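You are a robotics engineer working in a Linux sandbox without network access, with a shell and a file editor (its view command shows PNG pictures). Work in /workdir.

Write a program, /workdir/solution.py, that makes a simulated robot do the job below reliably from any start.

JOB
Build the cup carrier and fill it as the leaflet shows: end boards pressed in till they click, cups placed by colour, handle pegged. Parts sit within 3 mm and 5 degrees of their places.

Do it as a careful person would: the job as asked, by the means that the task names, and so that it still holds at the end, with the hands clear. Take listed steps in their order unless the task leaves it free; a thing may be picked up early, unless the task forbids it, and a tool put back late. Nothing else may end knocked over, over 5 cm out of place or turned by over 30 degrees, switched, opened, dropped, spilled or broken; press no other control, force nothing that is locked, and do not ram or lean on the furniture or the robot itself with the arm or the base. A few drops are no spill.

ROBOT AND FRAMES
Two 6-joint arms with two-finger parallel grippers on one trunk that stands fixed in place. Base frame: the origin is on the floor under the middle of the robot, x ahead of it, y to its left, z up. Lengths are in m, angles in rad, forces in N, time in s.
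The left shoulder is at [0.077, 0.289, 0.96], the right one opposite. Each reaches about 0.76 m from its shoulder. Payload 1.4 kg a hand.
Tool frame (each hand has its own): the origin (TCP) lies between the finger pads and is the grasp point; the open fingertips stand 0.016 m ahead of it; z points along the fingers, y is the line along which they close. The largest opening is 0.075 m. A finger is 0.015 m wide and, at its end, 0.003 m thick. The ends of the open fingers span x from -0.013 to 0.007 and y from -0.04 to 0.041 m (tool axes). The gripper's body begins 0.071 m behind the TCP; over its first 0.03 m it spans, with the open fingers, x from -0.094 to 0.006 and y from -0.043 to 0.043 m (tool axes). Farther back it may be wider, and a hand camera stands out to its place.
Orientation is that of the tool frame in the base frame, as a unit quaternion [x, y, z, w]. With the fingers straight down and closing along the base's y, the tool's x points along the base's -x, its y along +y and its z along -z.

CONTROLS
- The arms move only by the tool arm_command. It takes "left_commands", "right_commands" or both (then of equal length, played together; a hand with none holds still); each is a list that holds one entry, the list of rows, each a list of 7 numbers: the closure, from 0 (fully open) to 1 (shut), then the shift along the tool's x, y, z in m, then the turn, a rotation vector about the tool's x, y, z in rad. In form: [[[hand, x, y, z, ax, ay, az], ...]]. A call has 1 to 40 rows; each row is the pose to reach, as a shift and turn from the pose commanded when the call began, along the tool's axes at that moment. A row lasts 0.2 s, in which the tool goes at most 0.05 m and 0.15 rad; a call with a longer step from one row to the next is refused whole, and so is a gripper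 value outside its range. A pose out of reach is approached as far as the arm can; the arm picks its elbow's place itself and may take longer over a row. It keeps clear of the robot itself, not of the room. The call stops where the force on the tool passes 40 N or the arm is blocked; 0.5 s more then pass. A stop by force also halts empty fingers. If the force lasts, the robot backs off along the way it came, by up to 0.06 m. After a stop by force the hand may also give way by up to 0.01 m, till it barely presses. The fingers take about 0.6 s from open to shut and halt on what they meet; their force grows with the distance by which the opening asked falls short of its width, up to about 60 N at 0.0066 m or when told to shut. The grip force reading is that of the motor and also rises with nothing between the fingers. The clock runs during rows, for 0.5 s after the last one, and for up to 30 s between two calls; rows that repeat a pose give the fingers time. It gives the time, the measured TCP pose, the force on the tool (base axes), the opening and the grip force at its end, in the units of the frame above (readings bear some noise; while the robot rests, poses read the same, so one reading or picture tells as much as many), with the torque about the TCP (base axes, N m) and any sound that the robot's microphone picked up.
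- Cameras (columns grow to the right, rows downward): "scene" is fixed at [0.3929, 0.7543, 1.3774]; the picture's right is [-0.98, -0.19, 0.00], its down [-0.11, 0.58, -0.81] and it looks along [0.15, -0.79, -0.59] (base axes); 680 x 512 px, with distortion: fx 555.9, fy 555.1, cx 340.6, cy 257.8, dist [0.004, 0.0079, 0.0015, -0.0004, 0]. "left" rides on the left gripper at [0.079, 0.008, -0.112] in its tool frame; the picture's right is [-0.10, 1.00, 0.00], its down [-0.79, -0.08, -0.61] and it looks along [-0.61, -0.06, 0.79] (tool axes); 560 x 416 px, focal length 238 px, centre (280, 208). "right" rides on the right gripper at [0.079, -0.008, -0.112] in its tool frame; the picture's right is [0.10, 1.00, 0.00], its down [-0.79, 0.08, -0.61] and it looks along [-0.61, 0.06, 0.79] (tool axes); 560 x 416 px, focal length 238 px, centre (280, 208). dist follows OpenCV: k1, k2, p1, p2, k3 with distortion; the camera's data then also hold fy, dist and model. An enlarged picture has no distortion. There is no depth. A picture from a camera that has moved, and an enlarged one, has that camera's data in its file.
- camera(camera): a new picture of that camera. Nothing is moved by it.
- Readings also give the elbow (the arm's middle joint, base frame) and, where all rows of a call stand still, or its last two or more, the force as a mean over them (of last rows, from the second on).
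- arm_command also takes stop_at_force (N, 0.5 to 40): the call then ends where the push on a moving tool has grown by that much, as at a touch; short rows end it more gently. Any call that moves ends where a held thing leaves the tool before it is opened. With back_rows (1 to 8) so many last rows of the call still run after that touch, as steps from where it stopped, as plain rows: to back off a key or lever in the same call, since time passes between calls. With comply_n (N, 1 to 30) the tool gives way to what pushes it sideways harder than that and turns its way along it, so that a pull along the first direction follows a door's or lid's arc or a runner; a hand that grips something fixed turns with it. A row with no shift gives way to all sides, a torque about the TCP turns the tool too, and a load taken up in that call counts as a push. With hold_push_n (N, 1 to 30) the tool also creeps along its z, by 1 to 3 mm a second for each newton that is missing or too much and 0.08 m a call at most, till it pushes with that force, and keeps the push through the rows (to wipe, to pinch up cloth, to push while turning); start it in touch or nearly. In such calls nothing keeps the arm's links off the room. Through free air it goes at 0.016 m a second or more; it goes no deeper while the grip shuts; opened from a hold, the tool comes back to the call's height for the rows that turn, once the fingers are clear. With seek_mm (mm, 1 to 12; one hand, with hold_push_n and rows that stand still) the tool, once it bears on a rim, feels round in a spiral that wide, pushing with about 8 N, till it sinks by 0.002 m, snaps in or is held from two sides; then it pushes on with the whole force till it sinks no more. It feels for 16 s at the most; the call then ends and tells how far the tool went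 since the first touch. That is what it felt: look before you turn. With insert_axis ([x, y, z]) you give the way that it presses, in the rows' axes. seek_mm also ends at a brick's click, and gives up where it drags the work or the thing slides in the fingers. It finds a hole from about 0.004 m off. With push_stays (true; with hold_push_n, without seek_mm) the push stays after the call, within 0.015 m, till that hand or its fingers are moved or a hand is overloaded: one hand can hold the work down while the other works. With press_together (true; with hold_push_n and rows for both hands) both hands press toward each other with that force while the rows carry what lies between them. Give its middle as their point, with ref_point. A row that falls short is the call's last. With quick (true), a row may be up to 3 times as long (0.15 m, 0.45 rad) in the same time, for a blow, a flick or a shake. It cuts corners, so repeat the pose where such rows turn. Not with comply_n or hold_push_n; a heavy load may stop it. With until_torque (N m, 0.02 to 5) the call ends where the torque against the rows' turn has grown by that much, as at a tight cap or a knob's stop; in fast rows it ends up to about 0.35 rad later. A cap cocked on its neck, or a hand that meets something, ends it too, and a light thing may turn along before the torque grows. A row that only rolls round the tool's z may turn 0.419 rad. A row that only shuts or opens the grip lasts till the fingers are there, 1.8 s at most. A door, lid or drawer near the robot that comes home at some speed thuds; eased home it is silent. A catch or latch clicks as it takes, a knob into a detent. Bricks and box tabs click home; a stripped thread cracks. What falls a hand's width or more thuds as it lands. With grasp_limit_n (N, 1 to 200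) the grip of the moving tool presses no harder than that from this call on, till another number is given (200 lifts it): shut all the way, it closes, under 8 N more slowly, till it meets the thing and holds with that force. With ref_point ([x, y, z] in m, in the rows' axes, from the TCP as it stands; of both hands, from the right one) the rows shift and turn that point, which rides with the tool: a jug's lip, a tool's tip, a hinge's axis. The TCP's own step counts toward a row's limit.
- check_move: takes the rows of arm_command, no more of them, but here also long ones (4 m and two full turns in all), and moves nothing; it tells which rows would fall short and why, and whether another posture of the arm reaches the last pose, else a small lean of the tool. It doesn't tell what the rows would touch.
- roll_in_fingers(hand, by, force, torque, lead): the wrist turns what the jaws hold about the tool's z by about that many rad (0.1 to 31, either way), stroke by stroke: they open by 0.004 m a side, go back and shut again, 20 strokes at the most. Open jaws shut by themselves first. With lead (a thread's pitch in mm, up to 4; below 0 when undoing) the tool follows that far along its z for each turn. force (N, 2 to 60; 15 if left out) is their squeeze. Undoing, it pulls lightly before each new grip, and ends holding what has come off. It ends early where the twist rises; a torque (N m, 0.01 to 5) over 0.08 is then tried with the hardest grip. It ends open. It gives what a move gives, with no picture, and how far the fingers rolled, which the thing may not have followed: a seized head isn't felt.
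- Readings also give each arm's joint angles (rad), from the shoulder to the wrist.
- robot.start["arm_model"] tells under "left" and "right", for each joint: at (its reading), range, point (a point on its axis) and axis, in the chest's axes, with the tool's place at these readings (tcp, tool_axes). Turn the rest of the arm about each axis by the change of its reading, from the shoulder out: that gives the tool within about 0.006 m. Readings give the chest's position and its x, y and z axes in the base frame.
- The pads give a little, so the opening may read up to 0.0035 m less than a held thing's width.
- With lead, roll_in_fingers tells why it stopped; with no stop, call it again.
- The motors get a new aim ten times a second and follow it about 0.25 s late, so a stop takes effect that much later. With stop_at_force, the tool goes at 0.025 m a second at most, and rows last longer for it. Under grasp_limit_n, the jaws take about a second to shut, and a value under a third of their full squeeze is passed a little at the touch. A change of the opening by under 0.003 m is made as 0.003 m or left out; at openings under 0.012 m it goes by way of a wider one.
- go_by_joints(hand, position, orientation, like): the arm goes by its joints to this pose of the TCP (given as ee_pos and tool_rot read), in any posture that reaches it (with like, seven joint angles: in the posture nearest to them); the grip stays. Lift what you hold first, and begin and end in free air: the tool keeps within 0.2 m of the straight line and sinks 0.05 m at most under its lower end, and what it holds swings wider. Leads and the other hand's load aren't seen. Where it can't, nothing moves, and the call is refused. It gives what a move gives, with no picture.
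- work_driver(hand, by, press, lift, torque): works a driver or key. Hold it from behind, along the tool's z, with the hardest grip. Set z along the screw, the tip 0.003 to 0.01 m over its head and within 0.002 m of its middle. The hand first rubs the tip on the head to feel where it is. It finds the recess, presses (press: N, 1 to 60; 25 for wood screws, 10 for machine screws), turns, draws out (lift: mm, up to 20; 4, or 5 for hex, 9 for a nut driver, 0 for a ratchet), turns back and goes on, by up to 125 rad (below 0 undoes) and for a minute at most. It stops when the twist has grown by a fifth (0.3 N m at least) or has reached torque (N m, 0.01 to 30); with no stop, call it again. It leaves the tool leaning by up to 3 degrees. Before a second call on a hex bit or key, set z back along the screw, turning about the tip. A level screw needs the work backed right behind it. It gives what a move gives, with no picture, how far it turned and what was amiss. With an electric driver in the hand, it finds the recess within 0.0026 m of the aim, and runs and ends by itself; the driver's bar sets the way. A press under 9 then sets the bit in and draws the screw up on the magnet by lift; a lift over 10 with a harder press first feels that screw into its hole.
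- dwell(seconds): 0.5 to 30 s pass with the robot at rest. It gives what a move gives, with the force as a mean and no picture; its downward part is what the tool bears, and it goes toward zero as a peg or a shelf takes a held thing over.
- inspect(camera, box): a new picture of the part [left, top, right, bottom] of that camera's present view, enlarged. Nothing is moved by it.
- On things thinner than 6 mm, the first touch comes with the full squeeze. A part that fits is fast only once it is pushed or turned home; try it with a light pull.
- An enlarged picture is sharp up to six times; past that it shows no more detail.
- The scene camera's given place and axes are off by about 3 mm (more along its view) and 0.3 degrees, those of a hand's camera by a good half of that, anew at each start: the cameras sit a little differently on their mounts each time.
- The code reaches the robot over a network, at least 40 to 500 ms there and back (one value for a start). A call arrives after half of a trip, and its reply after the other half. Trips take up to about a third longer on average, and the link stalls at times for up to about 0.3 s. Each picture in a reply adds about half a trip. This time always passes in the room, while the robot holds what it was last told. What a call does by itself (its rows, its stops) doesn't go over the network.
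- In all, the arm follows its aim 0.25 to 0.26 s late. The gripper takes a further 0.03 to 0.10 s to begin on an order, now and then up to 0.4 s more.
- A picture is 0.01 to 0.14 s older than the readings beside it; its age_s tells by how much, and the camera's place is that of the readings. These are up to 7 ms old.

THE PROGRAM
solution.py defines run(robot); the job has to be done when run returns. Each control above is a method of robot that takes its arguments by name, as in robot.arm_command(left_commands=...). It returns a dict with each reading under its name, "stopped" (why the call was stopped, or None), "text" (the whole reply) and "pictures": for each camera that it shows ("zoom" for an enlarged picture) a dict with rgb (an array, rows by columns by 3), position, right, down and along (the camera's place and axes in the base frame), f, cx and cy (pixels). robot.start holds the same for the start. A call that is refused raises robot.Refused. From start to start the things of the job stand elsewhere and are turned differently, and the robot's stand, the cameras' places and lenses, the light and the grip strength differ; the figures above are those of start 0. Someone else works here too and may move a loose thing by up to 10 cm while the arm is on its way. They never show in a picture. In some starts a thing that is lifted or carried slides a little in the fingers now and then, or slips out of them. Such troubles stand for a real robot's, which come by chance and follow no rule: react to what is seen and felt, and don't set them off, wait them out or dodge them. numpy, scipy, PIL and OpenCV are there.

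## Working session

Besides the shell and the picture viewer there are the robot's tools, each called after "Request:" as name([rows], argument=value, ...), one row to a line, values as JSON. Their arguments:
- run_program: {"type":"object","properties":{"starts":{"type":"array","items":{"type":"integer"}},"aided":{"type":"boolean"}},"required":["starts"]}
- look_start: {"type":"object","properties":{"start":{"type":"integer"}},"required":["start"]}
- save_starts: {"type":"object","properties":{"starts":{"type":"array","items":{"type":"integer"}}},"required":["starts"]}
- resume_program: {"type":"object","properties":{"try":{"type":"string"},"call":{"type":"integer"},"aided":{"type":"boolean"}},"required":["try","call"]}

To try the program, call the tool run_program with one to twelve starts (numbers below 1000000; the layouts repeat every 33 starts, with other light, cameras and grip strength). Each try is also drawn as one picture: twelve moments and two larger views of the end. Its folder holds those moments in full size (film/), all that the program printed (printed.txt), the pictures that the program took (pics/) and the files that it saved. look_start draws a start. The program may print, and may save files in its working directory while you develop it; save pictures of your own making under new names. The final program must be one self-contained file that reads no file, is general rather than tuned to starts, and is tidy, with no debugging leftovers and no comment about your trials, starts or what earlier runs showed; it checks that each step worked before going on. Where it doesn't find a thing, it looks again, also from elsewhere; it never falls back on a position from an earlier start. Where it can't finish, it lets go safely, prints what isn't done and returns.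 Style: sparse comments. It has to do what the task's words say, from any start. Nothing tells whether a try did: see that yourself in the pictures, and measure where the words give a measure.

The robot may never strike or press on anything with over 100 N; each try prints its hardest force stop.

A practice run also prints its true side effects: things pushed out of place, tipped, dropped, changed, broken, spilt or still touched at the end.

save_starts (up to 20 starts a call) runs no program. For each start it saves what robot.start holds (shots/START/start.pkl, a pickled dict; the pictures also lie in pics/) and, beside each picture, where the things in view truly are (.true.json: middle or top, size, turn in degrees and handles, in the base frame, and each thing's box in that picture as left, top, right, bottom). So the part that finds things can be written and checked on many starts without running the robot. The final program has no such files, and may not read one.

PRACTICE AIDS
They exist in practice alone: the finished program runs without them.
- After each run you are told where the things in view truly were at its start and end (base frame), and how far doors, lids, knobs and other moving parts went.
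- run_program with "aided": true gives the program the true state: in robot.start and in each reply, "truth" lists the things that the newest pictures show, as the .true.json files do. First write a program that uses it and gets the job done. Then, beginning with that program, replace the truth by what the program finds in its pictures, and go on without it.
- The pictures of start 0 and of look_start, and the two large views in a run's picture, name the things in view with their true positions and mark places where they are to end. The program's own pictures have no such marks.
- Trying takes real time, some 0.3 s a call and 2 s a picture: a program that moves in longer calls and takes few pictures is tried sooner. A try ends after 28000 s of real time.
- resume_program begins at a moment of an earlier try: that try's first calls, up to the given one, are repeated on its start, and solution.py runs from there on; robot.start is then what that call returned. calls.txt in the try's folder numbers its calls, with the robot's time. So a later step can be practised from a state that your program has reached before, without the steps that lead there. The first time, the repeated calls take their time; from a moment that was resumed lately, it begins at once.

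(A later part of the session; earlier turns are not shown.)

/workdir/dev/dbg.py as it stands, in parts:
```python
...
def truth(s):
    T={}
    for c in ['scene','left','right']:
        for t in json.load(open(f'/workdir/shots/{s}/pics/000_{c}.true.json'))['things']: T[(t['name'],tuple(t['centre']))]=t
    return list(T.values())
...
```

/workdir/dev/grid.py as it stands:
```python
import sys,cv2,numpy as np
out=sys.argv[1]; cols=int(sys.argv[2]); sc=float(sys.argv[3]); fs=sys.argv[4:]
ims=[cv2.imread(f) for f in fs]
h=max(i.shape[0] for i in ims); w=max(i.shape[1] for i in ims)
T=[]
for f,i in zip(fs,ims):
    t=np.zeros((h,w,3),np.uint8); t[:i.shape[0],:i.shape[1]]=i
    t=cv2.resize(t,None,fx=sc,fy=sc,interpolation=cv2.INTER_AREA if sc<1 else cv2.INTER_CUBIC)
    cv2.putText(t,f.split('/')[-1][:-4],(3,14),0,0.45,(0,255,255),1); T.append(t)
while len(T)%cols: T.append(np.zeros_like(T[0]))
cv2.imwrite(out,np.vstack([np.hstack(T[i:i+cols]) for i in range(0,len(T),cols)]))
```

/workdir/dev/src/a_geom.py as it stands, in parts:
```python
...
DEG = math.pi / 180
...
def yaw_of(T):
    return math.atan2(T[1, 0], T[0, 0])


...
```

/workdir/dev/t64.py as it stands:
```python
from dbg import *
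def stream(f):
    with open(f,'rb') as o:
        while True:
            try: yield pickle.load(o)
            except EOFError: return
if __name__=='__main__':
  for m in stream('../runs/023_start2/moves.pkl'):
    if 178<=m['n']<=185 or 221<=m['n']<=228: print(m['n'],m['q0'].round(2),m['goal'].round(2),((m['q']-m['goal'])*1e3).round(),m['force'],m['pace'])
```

```bash
cd /workdir/dev; grep -v "stops so far: 1, the hardest at 44 N$" ../runs/030_start52/log.txt | awk '$1>=785 && $1<=935' | cut -c1-170 | sed 's/  */ /g' | grep -v "look\|travel\|watch" | head -120
```

```text
785 1375s step [-0.2 -1. 9. -0.3 -0.6 -0. ] [ 0.4 -0.1 17.5] 14 [-0.0988 -0.4269 0. ]
786 1376s step [-0.9 -0.2 7.3 -0.4 -1.2 -0.1] [ 0.2 -1.1 15.3] 16 [-1.5669 -0.0686 0. ]
787 1377s step [-0.9 -0.7 7.4 -0.3 -1.3 -0.1] [ 0. 0.6 14.7] 16 [-2.6747 -0.0569 0. ]
789 1377s seen [-0.3 -0.2 9.3 -0.3 -1.7 -0.1] [ 0. 0.6 14.7] [ 1.2 -0.3 -1. -0. -1.8 0. ]
790 1379s step [-1.2 0.3 8.3 -0.2 -1.5 -0.1] [-2. -0.4 17.1] 18 [-3.7433 0.1634 0. ]
791 1380s step [-1.3 0.5 7. -0.1 -1.6 -0. ] [ 0.2 0. 18. ] 20 [-4.6608 0.0123 0. ]
792 1381s step [-0.9 0.5 4.1 0. -1.5 -0.1] [ 1. -0.3 18.8] 20 [-5. -0.2111 0. ]
793 1382s step [-0.5 0.4 2.8 -0.1 -1.6 0. ] [-1.9 -1.6 21.9] 20 [-5. -0.4062 0. ]
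795 1382s reconsidered [ 1.6 -0.4 -7. -0.1 -7.5 0. ] [-0.4 -0.3 -7. 0.1 -3.1 -0. ] 0.68 0.73
795 1382s seen [-0.8 -0.2 9.2 -0.3 -3.2 -0.1] [-1.9 -1.6 21.9] [-0.3 -0.3 -7.2 0.1 -3.2 -0. ]
796 1386s step [-1.7 0. 8.5 0.2 -2. -0. ] [-2.3 -1.1 21. ] 20 [-5. -0.5959 0. ]
797 1387s step [-2.7 0.1 7.6 0.3 -1.8 -0.2] [-0.7 -1.1 21. ] 22 [-5. -0.5745 0. ]
798 1388s step [-3.3 -0.3 6.6 0.3 -1.8 -0.2] [-0.5 -0.8 22.8] 24 [-5. -0.5647 0. ]
799 1389s step [-4.6 0.3 2.9 0.6 -1.2 -0.3] [-1.1 -0.6 24.9] 26 [-5. -0.3759 0. ]
801 1389s seen [-1.2 -0.3 9.1 -0.2 -4.1 -0.1] [-1.1 -0.6 24.9] [ 0.1 -0.3 -7.7 0.2 -5.4 -0.1]
802 1392s step [-1.6 1.1 7.3 0.7 -2.1 0.1] [-0.9 -1.6 26.7] 26 [-4.6579 -0.3989 0. ]
803 1393s step [-1.1 0.4 7.5 0.5 -2.2 0.1] [-0.5 -1.2 27.9] 26 [-5. -0.7187 0. ]
804 1394s step [-1.5 0.8 7.4 0.6 -2.1 0.1] [-0.4 -1.8 27.5] 28 [-5. -0.7948 0. ]
805 1395s step [-2. 1.4 5.3 0.7 -1.9 0.1] [ 0. -0.3 27.7] 30 [-5. -1.0178 0. ]
807 1395s seen [-1.3 -0.6 6.8 1.1 -4.3 -0.1] [ 0. -0.3 27.7] [ 0.3 -0.3 -7.9 0.2 -7.6 -0.1]
808 1397s reply right stops so far: 1, the hardest at 44 N | stopped in row 4 (right hand): the force on the tool passed its limit at 44 N (the readings are from after
810 1401s step [ 1.4 -3.3 9.5 -0.7 -2. 0.4] [-1.3 -0.7 8.2] 4 [-5. -1.4466 0. ]
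811 1402s step [ 2.2 -3. 9.2 -0.8 -2.2 0.5] [ 1.2 -0.9 12.4] 6 [-5. -0.2562 0. ]
812 1403s step [ 1.8 -2.8 8.6 -0.8 -2.1 0.5] [ 1.9 0.9 11.2] 8 [-5. 0.7891 0. ]
813 1404s step [ 1.7 -2.4 7.2 -0.8 -2.2 0.5] [ 1.1 0. 15.7] 10 [-5. 1.7738 0. ]
815 1404s seen [-0.9 -0. 2.6 -0.8 -1.9 0.4] [ 1.1 0. 15.7] [-0.4 -0.3 -9.8 0.2 -8.3 -0.1]
816 1406s step [-1.4 -0.4 2.9 -0.7 -1.6 0.4] [-1.2 -0.9 14.4] 10 [-5. 2.5891 0. ]
817 1408s step [-1.4 -0.2 2.7 -0.7 -1.6 0.3] [ 0. -0.5 15.3] 12 [-5. 2.6225 0. ]
818 1408s step [-1.8 0.2 1. -0.5 -1.3 0.4] [-1. -0.3 16.5] 14 [-5. 2.5693 0. ]
819 1410s step [-1.6 0.4 0.7 -0.5 -1.3 0.4] [-0.5 -1.4 16.8] 14 [-5. 2.3879 0. ]
821 1410s seen [-0.7 0. 0.5 -0.6 -1.5 0.4] [-0.5 -1.4 16.8] [-0.3 -0.3 -9.8 0.2 -8.7 -0.1]
822 1411s step [-1.2 0.5 0. -0.5 -1.3 0.4] [-0.2 -1.3 17.9] 16 [-5. 2.1412 0. ]
826 1416s seen [-0.8 0. 0.1 -0.6 -2.1 0.2] [0.7 0. 5.4] [ -0.3 -0.3 -10.3 0.3 -9.7 -0.1]
827 1418s centred [-0.5 -0.5 -0.4 -0.7 -2.1 0.2] [0.8 0.8 3.6] 0.0018840594787107845
828 1419s centred [-0.7 -0.6 -0.5 -0.7 -2.2 0.2] [1.8 2.8 4.9] 0.0021299650429768722
829 1420s centred [-0.4 -0.3 -0.4 -0.8 -2.3 0.3] [1.8 1.5 5.7] 0.001959798380677443
834 1425s seen [-0.7 0. -0.1 -0.5 -2.2 -0. ] [ 0.1 -1.4 -1.8] [0. 0. 0. 0. 0. 0.]
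834 1425s SITS peg 0.0016560808922304285
837 1432s at [ 1.3 1.1 1.3 -0.4 0.3 0.1]
838 1434s shut 0.0126 [ 0.3 -0. 1.5 -0.1 0.1 0.1]
840 1434s seen [-0.7 0.1 0.1 -1. -2.2 0. ] [-1.4 0.1 1.7] [-0.5 -0.2 -2.6 0.7 -2.5 -0.2]
845 1440s seen [-0.7 0. 0. -0.5 -2.1 0. ] [ 0.8 -0.1 -0.8] [-0.4 -0.3 -2.6 0.5 -2.6 -0.1]
846 1442s centred [-1.8 -1.2 -1.7 -0.6 -2.2 -0.2] [2.5 1.6 0.8] 0.0018466465946563578
851 1446s seen [-0.6 0. -0.1 -0.7 -1.9 -0. ] [-0.4 0.5 -0.2] [0. 0. 0. 0. 0. 0.]
851 1446s SITS peg 0.0014939235224622688
853 1450s at [ 0.7 2. 0.8 -0.2 0.2 -0.1]
854 1452s shut 0.0126 [-0.2 1.3 1.3 -0. -0. -0.2]
856 1452s seen [-0.7 0.1 0.1 -1. -2. 0.1] [-0.9 -0.7 1.8] [-0.1 -0.3 -1.9 0.6 -2.1 -0.2]
861 1458s seen [-0.7 0.1 0.1 -1. -2.1 0.1] [-0.2 -0.8 1. ] [ 0. -0.3 -1.9 0.6 -2.4 -0.2]
862 1460s centred [-1.1 0. -1.2 -0.9 -2.1 0. ] [1.3 0.2 1.4] 0.00175766066431924
863 1461s centred [-1.4 0.1 -1.2 -1. -2.2 0. ] [2.7 1.4 1.5] 0.0013067584308442046
864 1462s centred [-1.5 -0.6 -1.2 -1. -2.2 -0. ] [1.2 1. 0. ] 0.0010706919457956585
869 1467s seen [-0.6 0.1 -0.1 -1.1 -1.7 0. ] [-0.3 -0.2 -1.8] [0. 0. 0. 0. 0. 0.]
869 1467s SITS peg 0.0014865253682618876
872 1472s at [-0.3 0.3 -0.4 -0. 0.1 -0.1]
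873 1474s shut 0.0126 [-1.1 -0.3 0.1 0.2 -0.1 -0.1]
875 1474s seen [-0.7 0.2 0. -1.1 -2. -0. ] [ 0.5 -0.2 3.6] [ 1.5 -0.2 -0.9 0.8 -2.1 -0.3]
880 1480s seen [-0.6 0.2 0. -1.1 -1.8 -0. ] [ 0.7 -0.2 0.3] [ 1.3 -0.2 -0.8 0.7 -1.9 -0.3]
881 1482s centred [-1.8 -0.7 -1.2 -1.1 -1.9 -0.2] [1.6 0.4 0.3] 0.0020672182244355413
882 1483s centred [-1.9 -1. -1.3 -1.1 -2. -0.3] [ 1.3 0.2 -0.7] 0.0009014979926936565
887 1487s seen [-0.6 0.1 -0.1 -1.1 -1.6 0. ] [ 0. 0.2 -0.7] [0. 0. 0. 0. 0. 0.]
887 1487s SITS peg 0.0014096387526365429
887 1487s checkpoint
887 1487s PLAN peg right False 8.4 [-11.5 0. 18.5 0. 90. 0. ] 0.022299999773927937 0.022299999999999986 [-0.5589 0.6143 2.0243 0.4559 1.5696 0.8094]
896 1504s at [-1.3 0.7 -3.9 -0.1 -0.6 0. ]
897 1506s shut 0.0126 [-0.2 1.4 -1.2 -0.1 -0.3 -0.1]
909 1527s checkpoint
909 1527s PLAN peg right True 6.1 [-10. 0. 24.7 0. 122. 0. ] 0.020599146977468452 0.005905511222455862 [ 0.7961 0.6403 1.6339 -0.1893 1.5194 -0.0211]
917 1538s at [-1.2 -0.3 -1.6 -0.1 -0.2 0.3]
918 1540s shut 0.0126 [-1.3 0.2 -1.6 -0.1 -0.2 -0.2]
925 1564s seen [-4. -0.1 64.4 -1.2 0.4 -0.1] [2.1 2. 0. ] [ 1.5 0.1 1.3 0.2 0.2 -0.3]
928 1567s seen [ 1.4 2. 30.9 -1.4 -0.1 0.8] [0.5 0.1 0.1] [ 1.2 0.1 2.4 0.1 0. -0.3]
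929 1570s again [ 1.4 0.4 31. -0. -0.3 0.2] [-0.1 0.4 -0.9]
930 1570s again [ 1.3 0.2 30.9 -0.1 -0.3 0.1] [ 1. -0.3 0.3]
931 1572s in [ 1.3 1.4 22. -0. -0.6 0.2] [ 0. -1.5 3. ]
932 1575s shaken [ 1.4 -0.3 20.1 0.1 -0.8 0.1] [-2.3 -2. 2.2]
934 1575s seen [ 1.2 0.1 22.3 0.3 1.2 -0.5] [-2.3 -2. 2.2] [ 1.2 -0. 1.5 0.1 1.9 -0.1]
```

```bash
cd /workdir/dev; awk '$1>=283 && $1<=312' ../runs/030_start46/log.txt | cut -c1-170 | sed 's/  */ /g' | grep -v "travel\|watch" | head -24; echo; grep -n "UPSET\|SALV\|handover\|combed\|PLAN white\|again [a-z]" ../runs/030_start58/log.txt | cut -c1-170
```

```text
283 475s look [2.2, 2.9] [0.83, 0.78] 5 [-0.9 0.5 -1.4 -0.2 -0.1 0.2] [-0.5 -0.2 0.3 -0.1 0.1 -0.1] [1.22, 1.22] 0.84 [0.85, 0.82]
283 475s seen [-0.1 -0.1 -0.7 -0.3 -0.1 0. ] [ 0.1 0.7 -1. ] [0. 0. 0. 0. 0. 0.]
283 475s SITS end board 0.0009149244371715837
283 475s checkpoint
283 475s PLAN end board left True 1.6 [ -2.4 0. 113.2 0. 164. 0. ] 0.03 0.03 [0.8292 0.9183 0.9905 1.0396 1.7722 0.7345]
288 487s look [1.5] [0.69] 10 [ 0.7 3. 3. -0.1 0.4 0. ] [0.55, 0.88, 1.11] 0.85 [0.85]
290 488s look [1.6] [0.68] 8 [-0.5 0.6 -0.8 0.2 0.1 -0.1] [0.86, 1.1, 0.94] 0.85 [0.85]
293 494s at [-13.4 6.1 -37.7 -1.5 -2.5 0.1]
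294 496s shut 0.0 [-16.2 6.1 -36.8 -1.5 -3.4 0.1]
297 502s UPSET the end board was missed
297 502s checkpoint
297 502s PLAN end board left True 1.6 [ -2.4 0. 89.2 0. 164. 0. ] 0.03 0.022032953773476128 [0.8377 0.9442 1.0287 0.9725 1.7837 0.7384]
301 507s look [1.3] [0.71] 3 [ 0.7 0.6 2.1 0. 0.3 -0. ] [1.14, 1.14] 0.87 [0.87]
303 509s look [1.4] [0.76] 1 [-0.4 -0.1 -0.6 -0. 0.2 0. ] [1.18, 1.17] 0.84 [0.84]
305 512s at [-0.8 -0.8 -0.6 -0. -0.1 -0.1]
306 514s shut 0.0072 [-0.7 -0.2 -0. -0.2 -0.1 -0.1]

342:448 967s PLAN white cup right True 2.4 [ -3.2   0.   73.    0.  168.    0. ] 0.03 0.012981845436351488 [ 0.8662  0.8242  1.2881  0.8703  1.48   -0.4962]
349:457 993s UPSET the white cup slipped out of the right hand
351:461 999s again white cup 1 0.85 [ 0.3586 -0.2677  0.766 ]
352:461 999s PLAN white cup right True 2.3 [ -3.2   0.   73.    0.  168.    0. ] 0.03 0.012981845436351617 [ 0.8732  0.8366  1.2643  0.8905  1.4881 -0.4937]
359:470 1020s UPSET the white cup slipped out of the right hand
362:475 1030s again white cup 1 0.85 [ 0.357  -0.2677  0.766 ]
363:475 1030s PLAN white cup right True 2.3 [ -3.2   0.   73.    0.  168.    0. ] 0.03 0.012981845436351709 [ 0.8735  0.8383  1.2612  0.8922  1.4871 -0.4946]
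393:515 1124s UPSET the white cup is not where it was
395:516 1124s again white cup 1 0.82 [ 0.5516 -0.0762  0.766 ]
423:552 1200s PLAN white cup right True 3.7 [ -4.    0.   73.3   0.  157.    0. ] 0.03 0.008759275592662279 [ 0.7728  0.814   1.335   0.6028  1.555  -0.0739]
498:640 1383s again handle bar 1 0.84 [ 0.5917 -0.1656  0.738 ]
```

```bash
cd /workdir/dev; python grid.py v/a.png 2 1 ../runs/030_start46/look0288.jpg ../runs/030_start46/look0290.jpg ../runs/030_start46/look0301.jpg ../runs/030_start46/look0303.jpg; cat > t86.py <<'EOF'
from t64 import *
r,a,b,name=sys.argv[1],int(sys.argv[2]),int(sys.argv[3]),sys.argv[4]
for e in stream(f'../runs/{r}/truth.pkl'):
    if a<=e['n']<=b:
        s=e['est'][e['subject']]
        T={(t['name'],tuple(t['centre'])):t for tr in e['truth'] for t in tr}.values()
        print(e['n'],s[0],np.round(s[2],3),round(yaw_of(s[1])/DEG,1),[(t['centre'],t['yaw'],t['tilt']) for t in T if name in t['name']])
EOF
python t86.py 030_start46 240 306 end
```

```text
243 end board [0.493 0.422 0.805] -4.5 [([0.485, 0.43, 0.805], -93.0, 0)]
245 end board [0.493 0.423 0.805] -4.2 [([0.485, 0.43, 0.805], -93.0, 0)]
255 end board [0.414 0.114 0.892] 175.3 [([0.412, 0.122, 0.893], 87.0, 0)]
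258 end board [0.414 0.114 0.854] 175.2 [([0.412, 0.122, 0.854], 87.0, 0)]
264 end board [0.413 0.115 0.831] 175.3 [([0.411, 0.124, 0.831], 87.0, 0)]
271 end board [0.415 0.114 0.817] 175.5 [([0.413, 0.124, 0.818], 87.0, 0)]
278 end board [0.415 0.114 0.804] 175.4 [([0.413, 0.124, 0.806], 87.0, 0)]
283 end board [0.415 0.113 0.804] 175.2 [([0.413, 0.124, 0.806], 87.0, 0)]
288 end board [0.489 0.391 0.805] -4.8 [([0.413, 0.124, 0.806], 87.0, 0)]
290 end board [0.489 0.388 0.805] -4.8 [([0.413, 0.124, 0.806], 87.0, 0)]
301 end board [0.49  0.39  0.805] -4.8 [([0.413, 0.124, 0.806], 87.0, 0)]
303 end board [0.49  0.39  0.805] -4.5 [([0.413, 0.124, 0.806], 87.0, 0)]
```

View /workdir/dev/v/a.png

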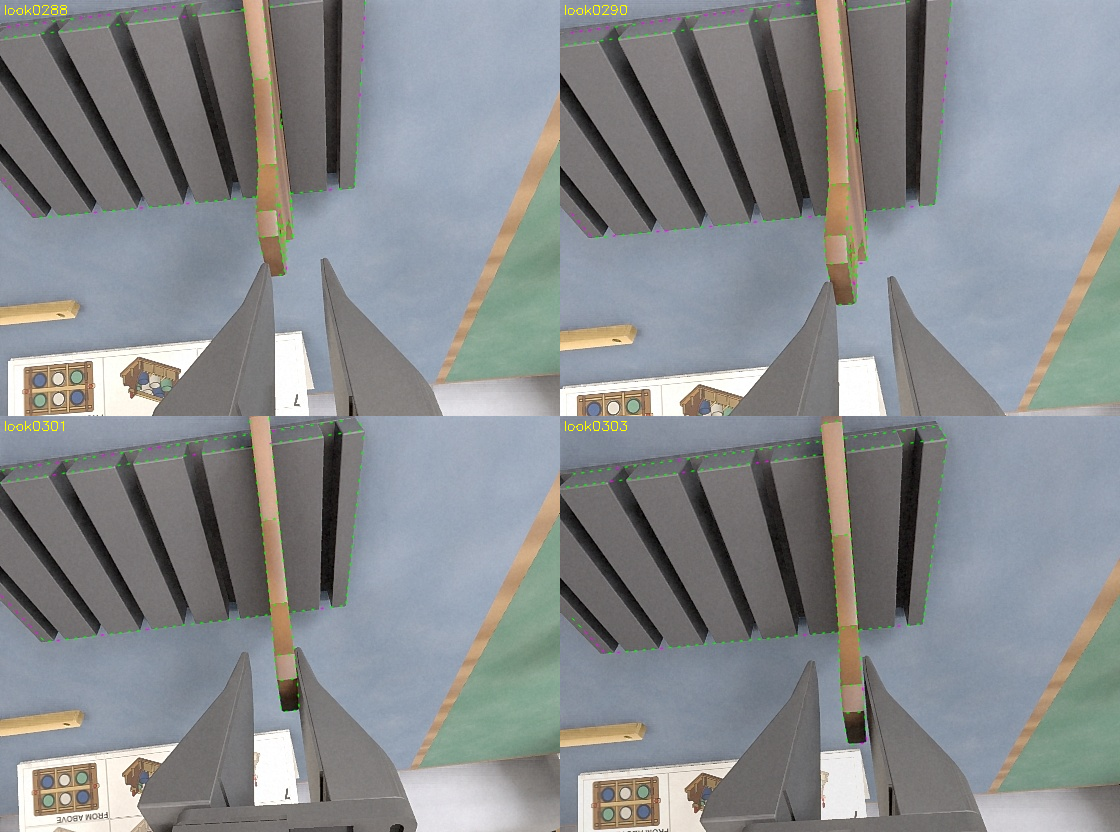

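```bash
cd /workdir; cat dev/src/c_vision.py dev/src/g_survey.py
```

```text
# ---------------------------------------------------------------- fitting the shapes to pictures

class Node:
    """A frame that rides on its parent; it may carry a shape, and `play` is how far it may be from where it was."""

    def __init__(self, name, shape=None, T=None, parent=None, play=None):
        self.name, self.shape, self.parent, self.play = name, shape, parent, play
        self.T = np.eye(4) if T is None else T
        self.seat, self.share = None, 1.0

    def world(self):
        return self.T if self.parent is None else self.parent.world() @ self.T

    def chain(self):
        return [self] + ([] if self.parent is None else self.parent.chain())

    def attach(self, parent):
        T = self.world()
        self.parent, self.T = parent, T if parent is None else inv(parent.world()) @ T

    def dots(self):
        return apply(self.world(), self.shape.dots)

    def middle(self):
        return apply(self.world(), self.shape.centre)


def corners(node, T=None):
    return apply(node.world() if T is None else T, node.shape.corners)


def settle(poses):
    for node, T in poses.items():
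        node.T = T


def camera_pose(picture):
    u, _, vt = np.linalg.svd(np.c_[picture['right'], picture['down'], picture['along']])
    return pose(picture['position'], u @ vt)


def sample(image, uv):
    flat_uv = np.asarray(uv, np.float32).reshape(-1, 2)
    n = len(flat_uv)
    grid = np.zeros((n // 1024 + 1, 1024, 2), np.float32)
    grid.reshape(-1, 2)[:n] = flat_uv
    out = cv2.remap(image, grid, None, cv2.INTER_LINEAR, borderMode=cv2.BORDER_REPLICATE)
    return out.reshape(-1, *image.shape[2:])[:n].reshape(np.shape(uv)[:-1] + image.shape[2:])


def hue_score(tone, hue):
    """How well tones (log colours, less that of the cloth) agree with a hue."""
    a, b, light = tone[..., 0] - tone[..., 1], tone[..., 1] - tone[..., 2], tone.mean(-1)
    if hue == 'wood':
        return ramp(a + b, 0.35, 0.58) * ramp(b - 0.35 * a, -0.05, 0.05) * ramp(a, 0, 0.1)
    if hue == 'red':
        return ramp(a - 2 * b, 0.1, 0.35) * ramp(a, 0.2, 0.4)
    if hue == 'green':
        return ramp(b - a, 0.15, 0.3) * ramp(a, 0.1, 0)
    if hue == 'blue':
        return np.maximum(ramp(-a - b, 0.15, 0.35), ramp(-b, 0.02, 0.14) * ramp(light, -0.4, -0.8))
    if hue == 'white':
        return ramp(np.hypot(a - 0.17, b - 0.2), 0.2, 0.12) * ramp(light, -0.7, -0.4)
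    if hue == 'dark':
        return ramp(light, -0.1, -0.4)
    return ramp(np.hypot(a, b), 0.14, 0.07)


class View:
    """A hand's picture, taken from the frame `eye` past the nodes in `body`."""

    def __init__(self, picture, eye, body=(), cloth=None):
        self.eye, self.body = eye, list(body)
        self.f = float(picture['f'])
        self.c = np.array([picture['cx'], picture['cy']], float) - PIXEL_MIDDLE
        self.rgb = np.ascontiguousarray(picture['rgb'])
        self.size = np.array(self.rgb.shape[1::-1])
        self.cloth = self.commonest_tone() if cloth is None else cloth
        self.tones, self.zoom = {}, 1.0

    def commonest_tone(self):
        spots = np.mgrid[0.3:0.7:0.005, -0.45:0.45:0.005, TABLE:TABLE + 1].reshape(3, -1).T
        tone = np.log(sample(cv2.blur(self.rgb, (5, 5)), self.project(spots[self.sees(spots, [])])) + 14.0)
        chroma = np.diff(tone)
        near = norm(chroma[::20, None] - chroma, axis=2) < 0.04
        return np.median(tone[near[near.sum(1).argmax()]], 0).astype(np.float32)

    def tone(self, blur):
        if blur not in self.tones:
            self.tones[blur] = np.log(cv2.GaussianBlur(self.rgb.astype(np.float32), (0, 0), blur) + 14) - self.cloth
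        return self.tones[blur]

    def freeze(self):
        """Cuts the view loose from its hand, which may then move on."""
        self.eye = Node('eye', T=self.eye.world())
        self.body = [Node(n.name, n.shape, inv(self.eye.T) @ n.world(), self.eye) for n in self.body]
        return self

    def cover(self, nodes):
        """The pixels that the nodes or the robot take up."""
        mask = np.zeros(self.rgb.shape[:2], np.uint8)
        for node in [*nodes, *self.body]:
            P = apply(inv(self.eye.world()) @ node.world(), node.shape.quads)
            for quad in np.round(self.pixels(P[P[..., 2].min(1) > 0.01])).astype(np.int32):
                cv2.fillConvexPoly(mask, quad, 1)
        return cv2.dilate(mask, np.ones((5, 5), np.uint8))

    def pixels(self, P):
        return self.f * P[..., :2] / np.maximum(P[..., 2:], 1e-3) + self.c

    def project(self, X):
        return self.pixels(apply(inv(self.eye.world()), X))

    def inside(self, uv, margin=2):
        return ((uv >= margin) & (uv <= self.size - 1 - margin)).all(-1)

    def rays(self, uv):
        uv = np.asarray(uv, float)
        return np.concatenate([(uv - self.c) / self.f, np.ones(uv.shape[:-1] + (1,))], -1)

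    def on_level(self, uv, z):
        T = self.eye.world()
        d = self.rays(uv) @ T[:3, :3].T
        return T[:3, 3] + d * ((z - T[2, 3]) / d[..., 2:])

    def sees(self, X, hiders, slack=0.4 * MM):
        from_world = inv(self.eye.world())
        P = apply(from_world, X)
        seen = (P[:, 2] > 0.02) & self.inside(self.pixels(P))
        reach = 1 - slack / norm(P, axis=1)
        for node in [*self.body, *hiders]:
            pick = np.flatnonzero(seen)
            if not len(pick):
                break
            s, T = node.shape, from_world @ node.world()
            origin, d = inv(T)[:3, 3], P[pick] @ T[:3, :3] + 1e-12
            t0, t1 = (s.lo - origin) / d, (s.hi - origin) / d
            enter, leave = np.minimum(t0, t1).max(1), np.maximum(t0, t1).min(1)
            near = (enter <= leave) & (leave > 0) & (enter < reach[pick])
            if not near.any():
                continue
            pick, d = pick[near], d[near]
            depth = ((s.quads[:, 0] - origin) * s.normals).sum(1)
            front = depth < -1e-7
            V = s.quads[front] - origin
            walls = np.cross(V, np.roll(V, -1, 1)).transpose(1, 2, 0)
            i, j = np.nonzero(np.logical_and.reduce([d @ wall <= 1e-14 for wall in walls]))
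            t = depth[front][j] / np.minimum((d[i] * s.normals[front][j]).sum(1), -1e-12)
            seen[pick[i[t < reach[pick[i]]]]] = False
        return seen

    def shows(self, node, hiders):
        """The area, in pixels, over which the node should show, and the part of it that has its hue."""
        T, s = node.world(), node.shape
        step = len(s.dots) // 400 + 1
        X = apply(T, s.dots[::step] + 0.5 * MM * s.facing[::step])
        sight = self.eye.world()[:3, 3] - X
        area = (sight * (s.facing[::step] @ T[:3, :3].T)).sum(1) / norm(sight, axis=1) ** 3
        area = np.maximum(area, 0) * self.sees(X, hiders) * step * (3.5 * MM * self.f) ** 2
        return area.sum(), area @ hue_score(sample(self.tone(0.7), self.project(X)), s.hue)


PIXEL_MIDDLE = 0.5


class Outline:
    """Points on the edges of a node that a view can see, and the picture's edges near each of them."""

    def __init__(self, view, node, hiders, gap):
        self.view, self.node = view, node
        s, T = node.shape, inv(view.eye.world()) @ node.world()
        sight = unit(inv(T)[:3, 3] - (s.a + s.b) / 2)
        f1, f2 = (s.n1 * sight).sum(1), (s.n2 * sight).sum(1)
        rim = (f1 > 0) != (f2 > 0)
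        A, B = apply(T, s.a), apply(T, s.b)
        k = np.flatnonzero((rim | (s.sharp & (f1 > 0))) & (np.maximum(A[:, 2], B[:, 2]) > 0.03))
        length = norm(np.cross(s.b[k] - s.a[k], sight[k]), axis=1) * view.f / np.maximum((A + B)[k, 2] / 2, 0.08)
        count = np.clip(np.round(length / gap), 1, 150).astype(int)
        e = np.repeat(k, count)
        along = (np.arange(len(e)) - np.repeat(np.cumsum(count) - count, count) + 0.5) / np.repeat(count, count)
        span = np.repeat(length / count, count)
        X = s.a[e] + (s.b - s.a)[e] * along[:, None]
        ok = span > (0.3 if s is PEG else 1.2)
        ok[ok] = view.sees(apply(node.world(), X[ok]), hiders)
        e = e[ok]
        self.X, self.span, self.rim = X[ok], np.minimum(span[ok], gap), rim[e]
        self.tangent, self.out = unit(s.b - s.a)[e], unit(s.n1 + s.n2)[e]
        self.weight = self.span / gap
        self.edge = e

    def locate(self):
        T = inv(self.view.eye.world()) @ self.node.world()
        self.P = apply(T, self.X)
        return self.view.pixels(self.P)

    def aim(self):
        self.uv = self.locate()
        R = (inv(self.view.eye.world()) @ self.node.world())[:3, :3]
        self.along = unit(self.view.pixels(self.P + 1e-4 * self.tangent @ R.T) - self.uv)
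        self.normal = self.along[:, ::-1] * [1, -1]
        outward = self.view.pixels(self.P + 1e-4 * self.out @ R.T) - self.uv
        self.normal *= np.where((self.normal * outward).sum(1) < 0, -1, 1)[:, None]

    def profile(self, reach, blur):
        """Strength of the picture's edges along each point's normal."""
        self.aim()
        step = max(0.5, blur * 0.6)
        pad = int(round((1.2 + blur) / step))
        offsets = np.arange(-int(reach / step) - pad, int(reach / step) + pad + 1) * step
        side = np.linspace(-0.4, 0.4, 5)[:, None, None] * self.span[:, None] * self.along
        grid = (self.uv + side)[:, :, None] + offsets[:, None] * self.normal[:, None]
        tone = sample(self.view.tone(blur), grid).mean(0)
        slope = (tone[:, pad + 1:tone.shape[1] - pad + 1] - tone[:, pad - 1:-pad - 1]) * (0.6 + blur) / step
        grey = slope.mean(2)
        strength = np.sqrt(grey ** 2 + 1.5 * ((slope - grey[..., None]) ** 2).sum(2))
        own = hue_score(tone, self.node.shape.hue)
        inner, outer = own[:, :-2 * pad], own[:, 2 * pad:]
        fits = np.where(self.rim[:, None], inner, np.maximum(inner, outer))
        return offsets[pad:-pad], strength, 0.1 + 0.9 * fits

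    def search(self, reach, blur):
        offsets, g, fits = self.profile(reach, blur)
        left, mid, right = g[:, :-2], g[:, 1:-1], g[:, 2:]
        worth = np.where((mid > left) & (mid >= right), ramp(mid, 0.015, 0.3) ** 0.7 * fits[:, 1:-1], 0)
        where = offsets[1:-1] + (offsets[1] - offsets[0]) * np.clip(
            (right - left) / np.maximum(2 * (2 * mid - left - right), 1e-9), -0.5, 0.5)
        top = np.argsort(-worth, 1)[:, :5]
        self.found, self.worth = np.take_along_axis(where, top, 1), np.take_along_axis(worth, top, 1)

    def match(self, width):
        miss = self.found - ((self.locate() - self.uv) * self.normal).sum(1)[:, None]
        w = self.worth * np.exp(-0.5 * (miss / width) ** 2)
        total = w.sum(1)
        return (w * miss).sum(1) / (total + 1e-9), total / (total + 0.12)

    def jacobian(self, free):
        eye, P = self.view.eye.world(), self.P
        grad = np.c_[self.normal, -(self.normal * P[:, :2]).sum(1) / P[:, 2]] * (self.view.f / P[:, 2:]) @ eye[:3, :3].T
        X = apply(eye, P)
        J = np.zeros((len(P), 6 * len(free)))
        for i, node in enumerate(free):
            sign = (node in self.node.chain()) - (node in self.view.eye.chain())
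            if sign:
                T = node.world()
                J[:, 6 * i:6 * i + 6] = sign * np.c_[grad @ T[:3, :3], np.cross(X - T[:3, 3], grad) @ T[:3, :3]]
        return J


COARSE = [(14, 2.0, 6, 3), (7, 1.2, 3, 1.5), (4, 0.7, 1.5, 0.7), (3, 0.7, 0.8, 0.6)]
FINE, WIDE = COARSE[1:], [(26, 3.2, 11, 5)] + COARSE


class Fit:
    """Moves the nodes in `free` (node: spread of its prior) till the edges of `nodes` lie on those in the views."""

    def __init__(self, views, nodes, hiders, free, stages=COARSE, priors=None, gap=9):
        order = list(free)
        priors = {**{n: n.T if n.seat is None else n.seat for n in order}, **(priors or {})}
        stiff = np.concatenate([np.maximum(free[n], 1e-6) ** -2.0 for n in order] or [np.zeros(0)])
        H = np.diag(stiff)
        for k, (reach, blur, wide, narrow) in enumerate(stages):
            if k in (0, len(stages) - 2):
                lines = [Outline(v, n, hiders, gap) for v in views for n in nodes]
                lines = [o for o in lines if len(o.X)]
            scales = [o.view.zoom ** (0.3 + 0.23 * (len(stages) - 1 - k)) for o in lines]
            for o, scale in zip(lines, scales):
                o.search(reach * scale, blur * scale)
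            J = np.vstack([o.jacobian(order) for o in lines] or [np.zeros((0, len(stiff)))])
            for width in np.geomspace(wide, narrow, 6) if lines and order else ():
                miss, w = np.hstack([np.array(o.match(width * s)) * [o.weight ** 0, o.weight / (1 + width * s) ** 2]
                                     for o, s in zip(lines, scales)])
                off = np.concatenate([twist(inv(priors[n]) @ n.T) for n in order])
                H = J.T @ (J * w[:, None]) + np.diag(stiff)
                step = 1.3 * np.linalg.solve(H, J.T @ (w * miss) - stiff * off)
                for i, n in enumerate(order):
                    n.T = n.T @ untwist(step[6 * i:6 * i + 6])
        self.lines, self.order, self.covariance = lines, order, np.linalg.inv(H)
        self.cost = sum(((twist(inv(priors[n]) @ n.T) / np.maximum(free[n], 1e-6)) ** 2).sum() for n in order)
        for o in lines:
            o.hold = o.match(0.8 * o.view.zoom ** 0.5)[1]

    def support(self, nodes, view=None):
        """The share of the nodes' edge points that the pictures bear out, and their number."""
        lines = [o for o in self.lines if o.node in nodes and view in (None, o.view)]
        count = sum(o.weight.sum() for o in lines)
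        return sum((o.hold * o.weight).sum() for o in lines) / max(count, 1e-6), count

    def doubt(self, node):
        i = 6 * self.order.index(node)
        return np.sqrt(np.diag(self.covariance)[i:i + 6])
# ---------------------------------------------------------------- the first look round

SURVEY = [(0.35, 0.10, 1.01, -10, 6, 0), (0.44, 0.12, 1.04, -15, 28, 0), (0.46, 0.30, 1.04, 0, 28, 0),
          (0.36, 0.34, 1.01, 5, 0, 0), (0.42, 0.24, 0.98, -90, 12, 0), (0.40, 0.12, 1.0, 60, 0, -20),
          (0.33, 0.36, 1.0, -50, 35, 0)]
PARKED = (0.28, 0.48, 1.0, 0, 0, 0)


def stance(hand, numbers):
    return hanging(*np.multiply(numbers, [1, hand.side, 1, hand.side, 1, hand.side]))


def calibrate(hands, base, sightings):
    """Fits the arms' errors and the base's place to sightings (hand, joints, camera pose from the base, doubt)."""
    start = base.T
    weights = [np.linalg.cholesky(inv(0.3 * doubt + np.diag(spread(0.4, 0.4, 0.07, 0.07) ** 2))).T
               for *_, doubt in sightings]

    def misses(x):
        for hand, errors in zip(hands, x[3:].reshape(2, -1)):
            hand.set_errors(errors)
        base.T = start @ flat(*x[:3] * 0.03, 0)
        return np.r_[np.concatenate([keep * W @ twist(inv(base.T @ seen) @ hand.pose_at(q) @ hand.eye.T)
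                                     for (hand, q, seen, _), W, keep in zip(sightings, weights, kept)]), x]

    kept, x = np.ones(len(sightings)), np.zeros(3 + 2 * len(ERRORS))
    while True:
        x = least_squares(misses, x, method='lm', ftol=1e-3).x
        errors = norm(misses(x)[:-len(x)].reshape(-1, 6), axis=1)
        spy('calibration', errors.round(1), round(x @ x))  #DBG
        if errors.max() < 6:
            return kept.sum(), x @ x
        kept[errors.argmax()] = 0


def sighting(hand, q, view, base):
    fit = Fit([view], [base], [base], {view.eye: spread(15, 15, 2, 2)})
    if evidence([view], [base], [base], fit) > 0.65 and fit.support([base])[1] > 40:
        return [(hand, q, inv(base.T) @ view.eye.T, fit.covariance)]
    return []


def survey(hands, base):
    """Takes pictures all over the table, and learns from the base in them how each arm is off."""
    shots, sightings = [], []
    for hand in hands:
        hand.slack = np.eye(4)
        hand.jump(stance(hand, PARKED))
    for hand in hands:
        for numbers in SURVEY:
            hand.jump(stance(hand, numbers))
            shots.append((hand, hand.q, hand.view().freeze()))
        hand.jump(stance(hand, PARKED))
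    for hand in hands:
        for _, q, view in (shot for shot in shots if shot[0] is hand):
            found = Node('base', BASE)
            if search([view], found, [found], [], ANYWHERE * [0.8, 0.45], 0.014, math.pi, spread(15, 15, 4, 5), 3) > 0.75:
                if not sightings:
                    base.T = flat(*found.T[:2, 3], yaw_of(found.T))
                found.T = found.T @ turn(z=0 if found.T[:, 0] @ base.T[:, 0] > 0 else math.pi)
                sightings += sighting(hand, q, view, found)
            if sum(s[0] is hand for s in sightings) > 1:
                break
    for final in (False, False, True):
        if len({s[0] for s in sightings}) < 2:
            return None
        kept, strain = calibrate(hands, base, sightings)
        for hand, q, view in shots:
            view.eye.T = hand.pose_at(q) @ hand.eye.T
        if not final:
            sightings = [s for shot in shots for s in sighting(*shot, base)]
    for hand in hands:
        hand.refresh()
    fair = kept >= max(7, len(sightings) - 2) and strain < 90 and min(
        sum(s[0] is hand for s in sightings) for hand in hands) > 2
    return [view for *_, view in shots] if fair else None
```

```bash
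cd /workdir; cat dev/src/e_find.py
```

```text
# ---------------------------------------------------------------- finding things on the table

CELL = 2 * MM
ANYWHERE = np.array([[0.1, -0.76], [1.0, 0.76]])
LOOSE, STRAY = spread(3, 0, 0, 2), spread(3, 3, 2, 2)


def lattice(bounds):
    return np.stack(np.meshgrid(*(np.arange(lo, hi, CELL) for lo, hi in bounds.T), indexing='ij'), -1)


def overhead(views, hue, spots, z, known):
    """A map of the level z: 1 where the views show the hue, -1 where they show another, 0 where unseen."""
    total, weight = np.zeros((2,) + spots.shape[:2], np.float32)
    for view in views:
        T = inv(view.eye.world())
        P = (spots @ T[:3, :2].T + (T[:3, 2] * z + T[:3, 3])).astype(np.float32)
        uv = view.pixels(P).astype(np.float32)
        free = 1 - view.cover(known).astype(np.float32)
        score = (2 * hue_score(view.tone(0.7), hue) - 1) * free
        w = (P[..., 2] > 0.05) * (0.4 / norm(P, axis=-1)) ** 3
        total += w * cv2.remap(score.astype(np.float32), uv, None, cv2.INTER_LINEAR)
        weight += w * cv2.remap(free, uv, None, cv2.INTER_LINEAR)
    return total / (weight + 0.02)


def table_bounds(views):
    spots = lattice(ANYWHERE)
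    cloth = ndimage.binary_opening(overhead(views, 'cloth', spots, TABLE, []) > 0.3, np.ones((7, 7)))
    labels, count = ndimage.label(cloth)
    if not count:
        raise Failed('the table is not in sight')
    sizes = np.bincount(labels.ravel())[1:]
    return np.percentile(spots[np.isin(labels, 1 + np.flatnonzero(sizes > 0.3 * sizes.max()))], [0.2, 99.8], axis=0)


def footprint(root, nodes):
    quads = np.vstack([apply(inv(root.world()) @ n.world(), n.shape.quads) for n in nodes])[..., 1::-1] / CELL
    half = int(norm(quads, axis=-1).max()) + 7
    inner = np.zeros((2 * half + 1,) * 2, np.uint8)
    for quad in np.round((quads + half) * 16).astype(np.int32):
        cv2.fillConvexPoly(inner, quad, 1, shift=4)
    inner = ndimage.binary_fill_holes(inner)
    away = ndimage.distance_transform_edt(~inner)
    ring = (away > 1) & (away < 5.5)
    return (inner / inner.sum() - 0.7 * ring / ring.sum()).astype(np.float32), half


def likely_places(views, root, nodes, known, bounds, level, period):
    """Poses on the table at which the nodes' footprint stands out, best first."""
    template, half = footprint(root, nodes)
    spots = lattice(bounds + [[-half * CELL], [half * CELL]])
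    hue = nodes[0].shape.hue
    seen = overhead(views, hue, spots, TABLE + level,
                    [n for n in known if n.shape.hue == hue or corners(n)[:, 2].max() > TABLE + level])
    best, yaws = np.full((2,) + seen.shape, -1, np.float32)
    for yaw in np.arange(0, period + 1e-6, min(2.5 / half, 0.26)):
        M = cv2.getRotationMatrix2D((half, half), yaw / DEG, 1)
        score = cv2.filter2D(seen, -1, cv2.warpAffine(template, M, template.shape))
        yaws[score > best] = yaw
        best = np.maximum(best, score)
    best[((spots < bounds[0]) | (spots > bounds[1])).any(-1)] = -1
    while best.max() > 0.35:
        k = np.unravel_index(best.argmax(), best.shape)
        yield flat(*spots[k], yaws[k])
        best[norm(spots - spots[k], axis=-1) < 0.014] = -1


def evidence(views, nodes, hiders, fit):
    """From 0 to 1: how well edges and hues bear the nodes out; blur takes some of the hue from a small thing."""
    areas, hues = np.transpose([v.shows(n, hiders) for v in views for n in nodes])
    share, count = fit.support(nodes)
    gain = 1.2 + 7 / math.sqrt(areas.max() + 50)
    return share * min(1, gain * hues.sum() / (areas.sum() + 1e-6)) * count / (count + 2)


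def weigh(views, root, nodes, known, play):
    """Fits nodes that ride on `root` to the views that show them best, and tells the evidence for them."""
    hiders = known + nodes
    chosen = sorted(views, key=lambda v: -v.shows(nodes[len(nodes) // 2], hiders)[0])[:4]
    eyes = {v.eye: v.eye.T for v in chosen if len(chosen) > 1}
    fit = Fit(chosen, nodes, hiders, {root: play, **dict.fromkeys(eyes, spread(1.5, 1.5, 0.4, 0.4))})
    worth = evidence(chosen, nodes, hiders, fit)
    settle(eyes)
    taken = any(n.shape is k.shape and norm(n.middle() - k.middle()) < 0.9 * min(n.shape.hi - n.shape.lo)
                for n in nodes for k in known)
    return 0.0 if taken else worth


def search(views, root, nodes, known, bounds, level, period, play=spread(8, 0, 0, 5), count=5):
    """Puts `root` where the views show its nodes best, and tells the evidence for that."""
    best = 0.0, root.T
    for place in itertools.islice(likely_places(views, root, nodes, known, bounds, level, period), count):
        for yaw in (0, math.pi)[:1 + (period > math.pi)]:
            root.T = place @ turn(z=yaw)
            best = max(best, (weigh(views, root, nodes, known, play), root.T), key=first)
    root.T = best[1]
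    return best[0]


class Traces:
    """The patches of a hue and the edges in a view that the known things don't account for."""

    def __init__(self, view, hue, known, bounds):
        self.view, self.from_world = view, inv(view.eye.world())
        P = apply(self.from_world, np.vstack([n.dots() for n in known]))
        P = P[view.inside(view.pixels(P)) & (P[:, 2] > 0.02)]
        depth, fresh = np.ones((2, *view.rgb.shape[:2]), np.float32)
        np.minimum.at(depth, tuple(np.round(view.pixels(P)).astype(int).T[::-1]), P[:, 2])
        depth = cv2.erode(depth, np.ones((5, 5))) * (1 - view.cover([]))
        for line in (Outline(view, n, known, 2) for n in known):
            fresh[tuple(np.round(line.locate()).astype(int).T[::-1])] = 0
        down, right = np.gradient(view.tone(0.7), axis=(0, 1))
        edges = ((right + 1j * down) ** 2).mean(2)
        strength, own = abs(edges) ** 0.5, hue_score(view.tone(0.7), hue)
        spots = view.on_level(np.indices(view.size).T, TABLE)[..., :2]
        plain = ((spots > bounds[0] + 0.006) & (spots < bounds[1] - 0.006)).all(-1)
        plain = plain * (1 - view.cover([n for n in known if n.shape is LEAFLET]))
        edges *= (ramp(strength - ndimage.gaussian_filter(strength, 2.5), 0.002, 0.025) / (abs(edges) + 1e-9)
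                  * cv2.erode(fresh, np.ones((4, 4))) * own.clip(0.3) * plain)
        area = own * (1 + plain * (1 - view.cover([n for n in known if n.shape.hue == hue]))) - 1
        self.depth, self.maps = depth, np.dstack([area, edges.real, edges.imag])

    def blur(self, sigma):
        maps = cv2.GaussianBlur(self.maps.astype(np.float32), (0, 0), sigma) * np.float32([1, sigma + 1, sigma + 1])
        self.blurred = np.dstack([maps, self.depth])

    def score(self, poses, marks):
        """How much of the traces a part would account for at each pose; marks are (point, two normals, way)."""
        T = (self.from_world @ poses).astype(np.float32)
        P, n1, n2, way = (np.einsum('pij,kj->pki', T[:, :3, :3], m, optimize=True) for m in marks)
        P += T[:, None, :3, 3]
        uv, z = self.view.pixels(P), np.maximum(P[..., 2], 0.1)
        area, cos, sin, depth = np.moveaxis(sample(self.blurred, uv), -1, 0)
        front = np.maximum(-np.minimum((n1 * P).sum(-1), (n2 * P).sum(-1)), 0)
        u, v = np.moveaxis(way[..., :2] - way[..., 2:] * P[..., :2] / z[..., None], -1, 0)
        along = (cos * (v * v - u * u) - 2 * sin * u * v) / (np.hypot(u, v) + 1e-9)
        worth = np.where(marks[3].any(1), (front > 0) * along, area * front / z) / z
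        return (worth * (self.view.inside(uv) & (z < depth + 0.01))).sum(1)


def marks_on(shape, random, count=120):
    """Sample points on the faces and on the sharp edges of a shape, weighted by what they stand for."""
    k = random.choice(len(shape.dots), count)
    faces = shape.dots[k], *[shape.facing[k] * len(shape.dots) * (3.5 * MM) ** 2 / count] * 2, 0 * shape.dots[k]
    length = norm(shape.b - shape.a, axis=1) * shape.sharp
    k = random.choice(len(length), count, p=length / length.sum())
    way = (shape.b - shape.a)[k]
    edges = (shape.a[k] + way * random.random((count, 1)), shape.n1[k], shape.n2[k],
             unit(way) * length.sum() * EDGE_WORTH / count)
    return np.concatenate([faces, edges], 1).astype(np.float32)


EDGE_WORTH = 5 * MM


def jolted(poses, centre, shifts, turns):
    moves = np.tile(np.eye(4), (len(poses), 1, 1))
    moves[:, :3, :3] = Rotation.from_rotvec(turns).as_matrix()
    moves[:, :3, 3] = centre + shifts - moves[:, :3, :3] @ centre
    return poses @ moves


def fallen_poses(views, part, known, bounds, count=8000):
    """Poses in which a part may have come to rest, best first: many guesses, each of which climbs by itself."""
    shape, random = part.shape, np.random.default_rng(len(views))
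    traces, marks = [Traces(view, shape.hue, known, bounds) for view in views], marks_on(shape, random)
    X = np.vstack([n.dots() for n in known if n.shape is not LEAFLET])
    tops = np.full((300, 400), TABLE)
    np.maximum.at(tops, tuple(((X[:, :2] - ANYWHERE[0]) / 0.004).astype(int).clip(0, [299, 399]).T), X[:, 2])

    def judge(poses):
        X = np.einsum('pij,kj->pki', poses[:, :3, :3], marks[0], optimize=True) + poses[:, None, :3, 3]
        cells = ((X[..., :2] - ANYWHERE[0]) / 0.004).astype(int).clip(0, [299, 399])
        drop = np.minimum(X[..., 2].min(1) - TABLE, np.maximum((X[..., 2] - tops[cells[..., 0], cells[..., 1]]).min(1), 0))
        poses[:, 2, 3] -= drop
        return sum(t.score(poses, marks) for t in traces)

    poses = np.tile(part.world(), (count, 1, 1))
    level = Rotation.from_euler('yxz', np.c_[random.integers(4, size=(count, 2)) * math.pi / 2, random.uniform(0, 7, count)])
    poses[::2, :3, :3] = level.as_matrix()[::2]
    poses[:, :3, 3] = part.middle() - poses[:, :3, :3] @ shape.centre
    wildness = random.random((count, 1)) ** 2
    poses[:, :3, 3] += random.normal(size=(count, 3)) * (0.1 * wildness + 0.01 * EZ)
    poses = jolted(poses, shape.centre, 0, random.normal(size=(count, 3)) * wildness * random.random((count, 1)))
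    for sigma, keep, rounds in ((4, 800, 16), (2.5, 250, 40), (1.3, 80, 80)):
        for t in traces:
            t.blur(sigma)
        worth = judge(poses)
        poses, worth = poses[np.argsort(-worth)[:keep]], -np.sort(-worth)[:keep]
        for _ in range(rounds):
            d = random.normal(size=(keep, 6)) * (random.random((keep, 6)) < 0.4) * sigma * 7 ** random.random((keep, 1)) * MM
            turns = d[:, 3:] / (shape.radius ** 2 - ((shape.hi - shape.lo) / 2) ** 2) ** 0.5
            turns[:, 0] += math.pi / 2 * random.integers(4, size=keep) * (random.random(keep) < 0.1)
            trial = jolted(poses, shape.centre, d[:, :3], turns)
            gain = judge(trial) - worth
            poses[gain > 0], worth = trial[gain > 0], worth + np.maximum(gain, 0)
    spy('fallen', (-np.sort(-worth)[:50:5] * 1e3).round(1))  #DBG
    while worth.max() > 0:
        best = poses[worth.argmax()]
        yield best
        worth[norm(apply(inv(best), poses[:, :3, :3] @ shape.centre + poses[:, :3, 3]) - shape.centre, axis=1) < 0.005] = 0


def comb(views, part, known, bounds):
    """Looks for a part that may lie anyhow near where it was; tells the evidence for the pose that it gives it."""
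    best, foot, centre = (0.0, part.world()), part.parent, part.shape.centre
    candidates = list(itertools.islice(fallen_poses([v for v in views if v.zoom == 1], part, known, bounds), 4))
    part.T, foot.play = np.eye(4), STRAY
    for T, roll in itertools.product(candidates, range(0, 360, 90 if part.shape is BAR else 180)):
        foot.T = T @ pose(centre) @ turn(x=roll * DEG) @ pose(-centre)
        best = max(best, (weigh(views, foot, [part], known, 2 * STRAY), foot.T), key=first)
    foot.T = best[1]
    up = foot.T[2, :3]
    if abs(up).max() > 0.996 and part.shape.hue == 'wood' and corners(part)[:, 2].min() < TABLE + 4 * MM:
        part.T = pose(r=foot.T[:3, :3]) @ pose(r=np.cross(np.round(up), up))
        part.T[2, 3] = -corners(part, part.T)[:, 2].min()
        foot.T, foot.play = flat(*foot.T[:2, 3], 0), LOOSE
    return best[0]
```

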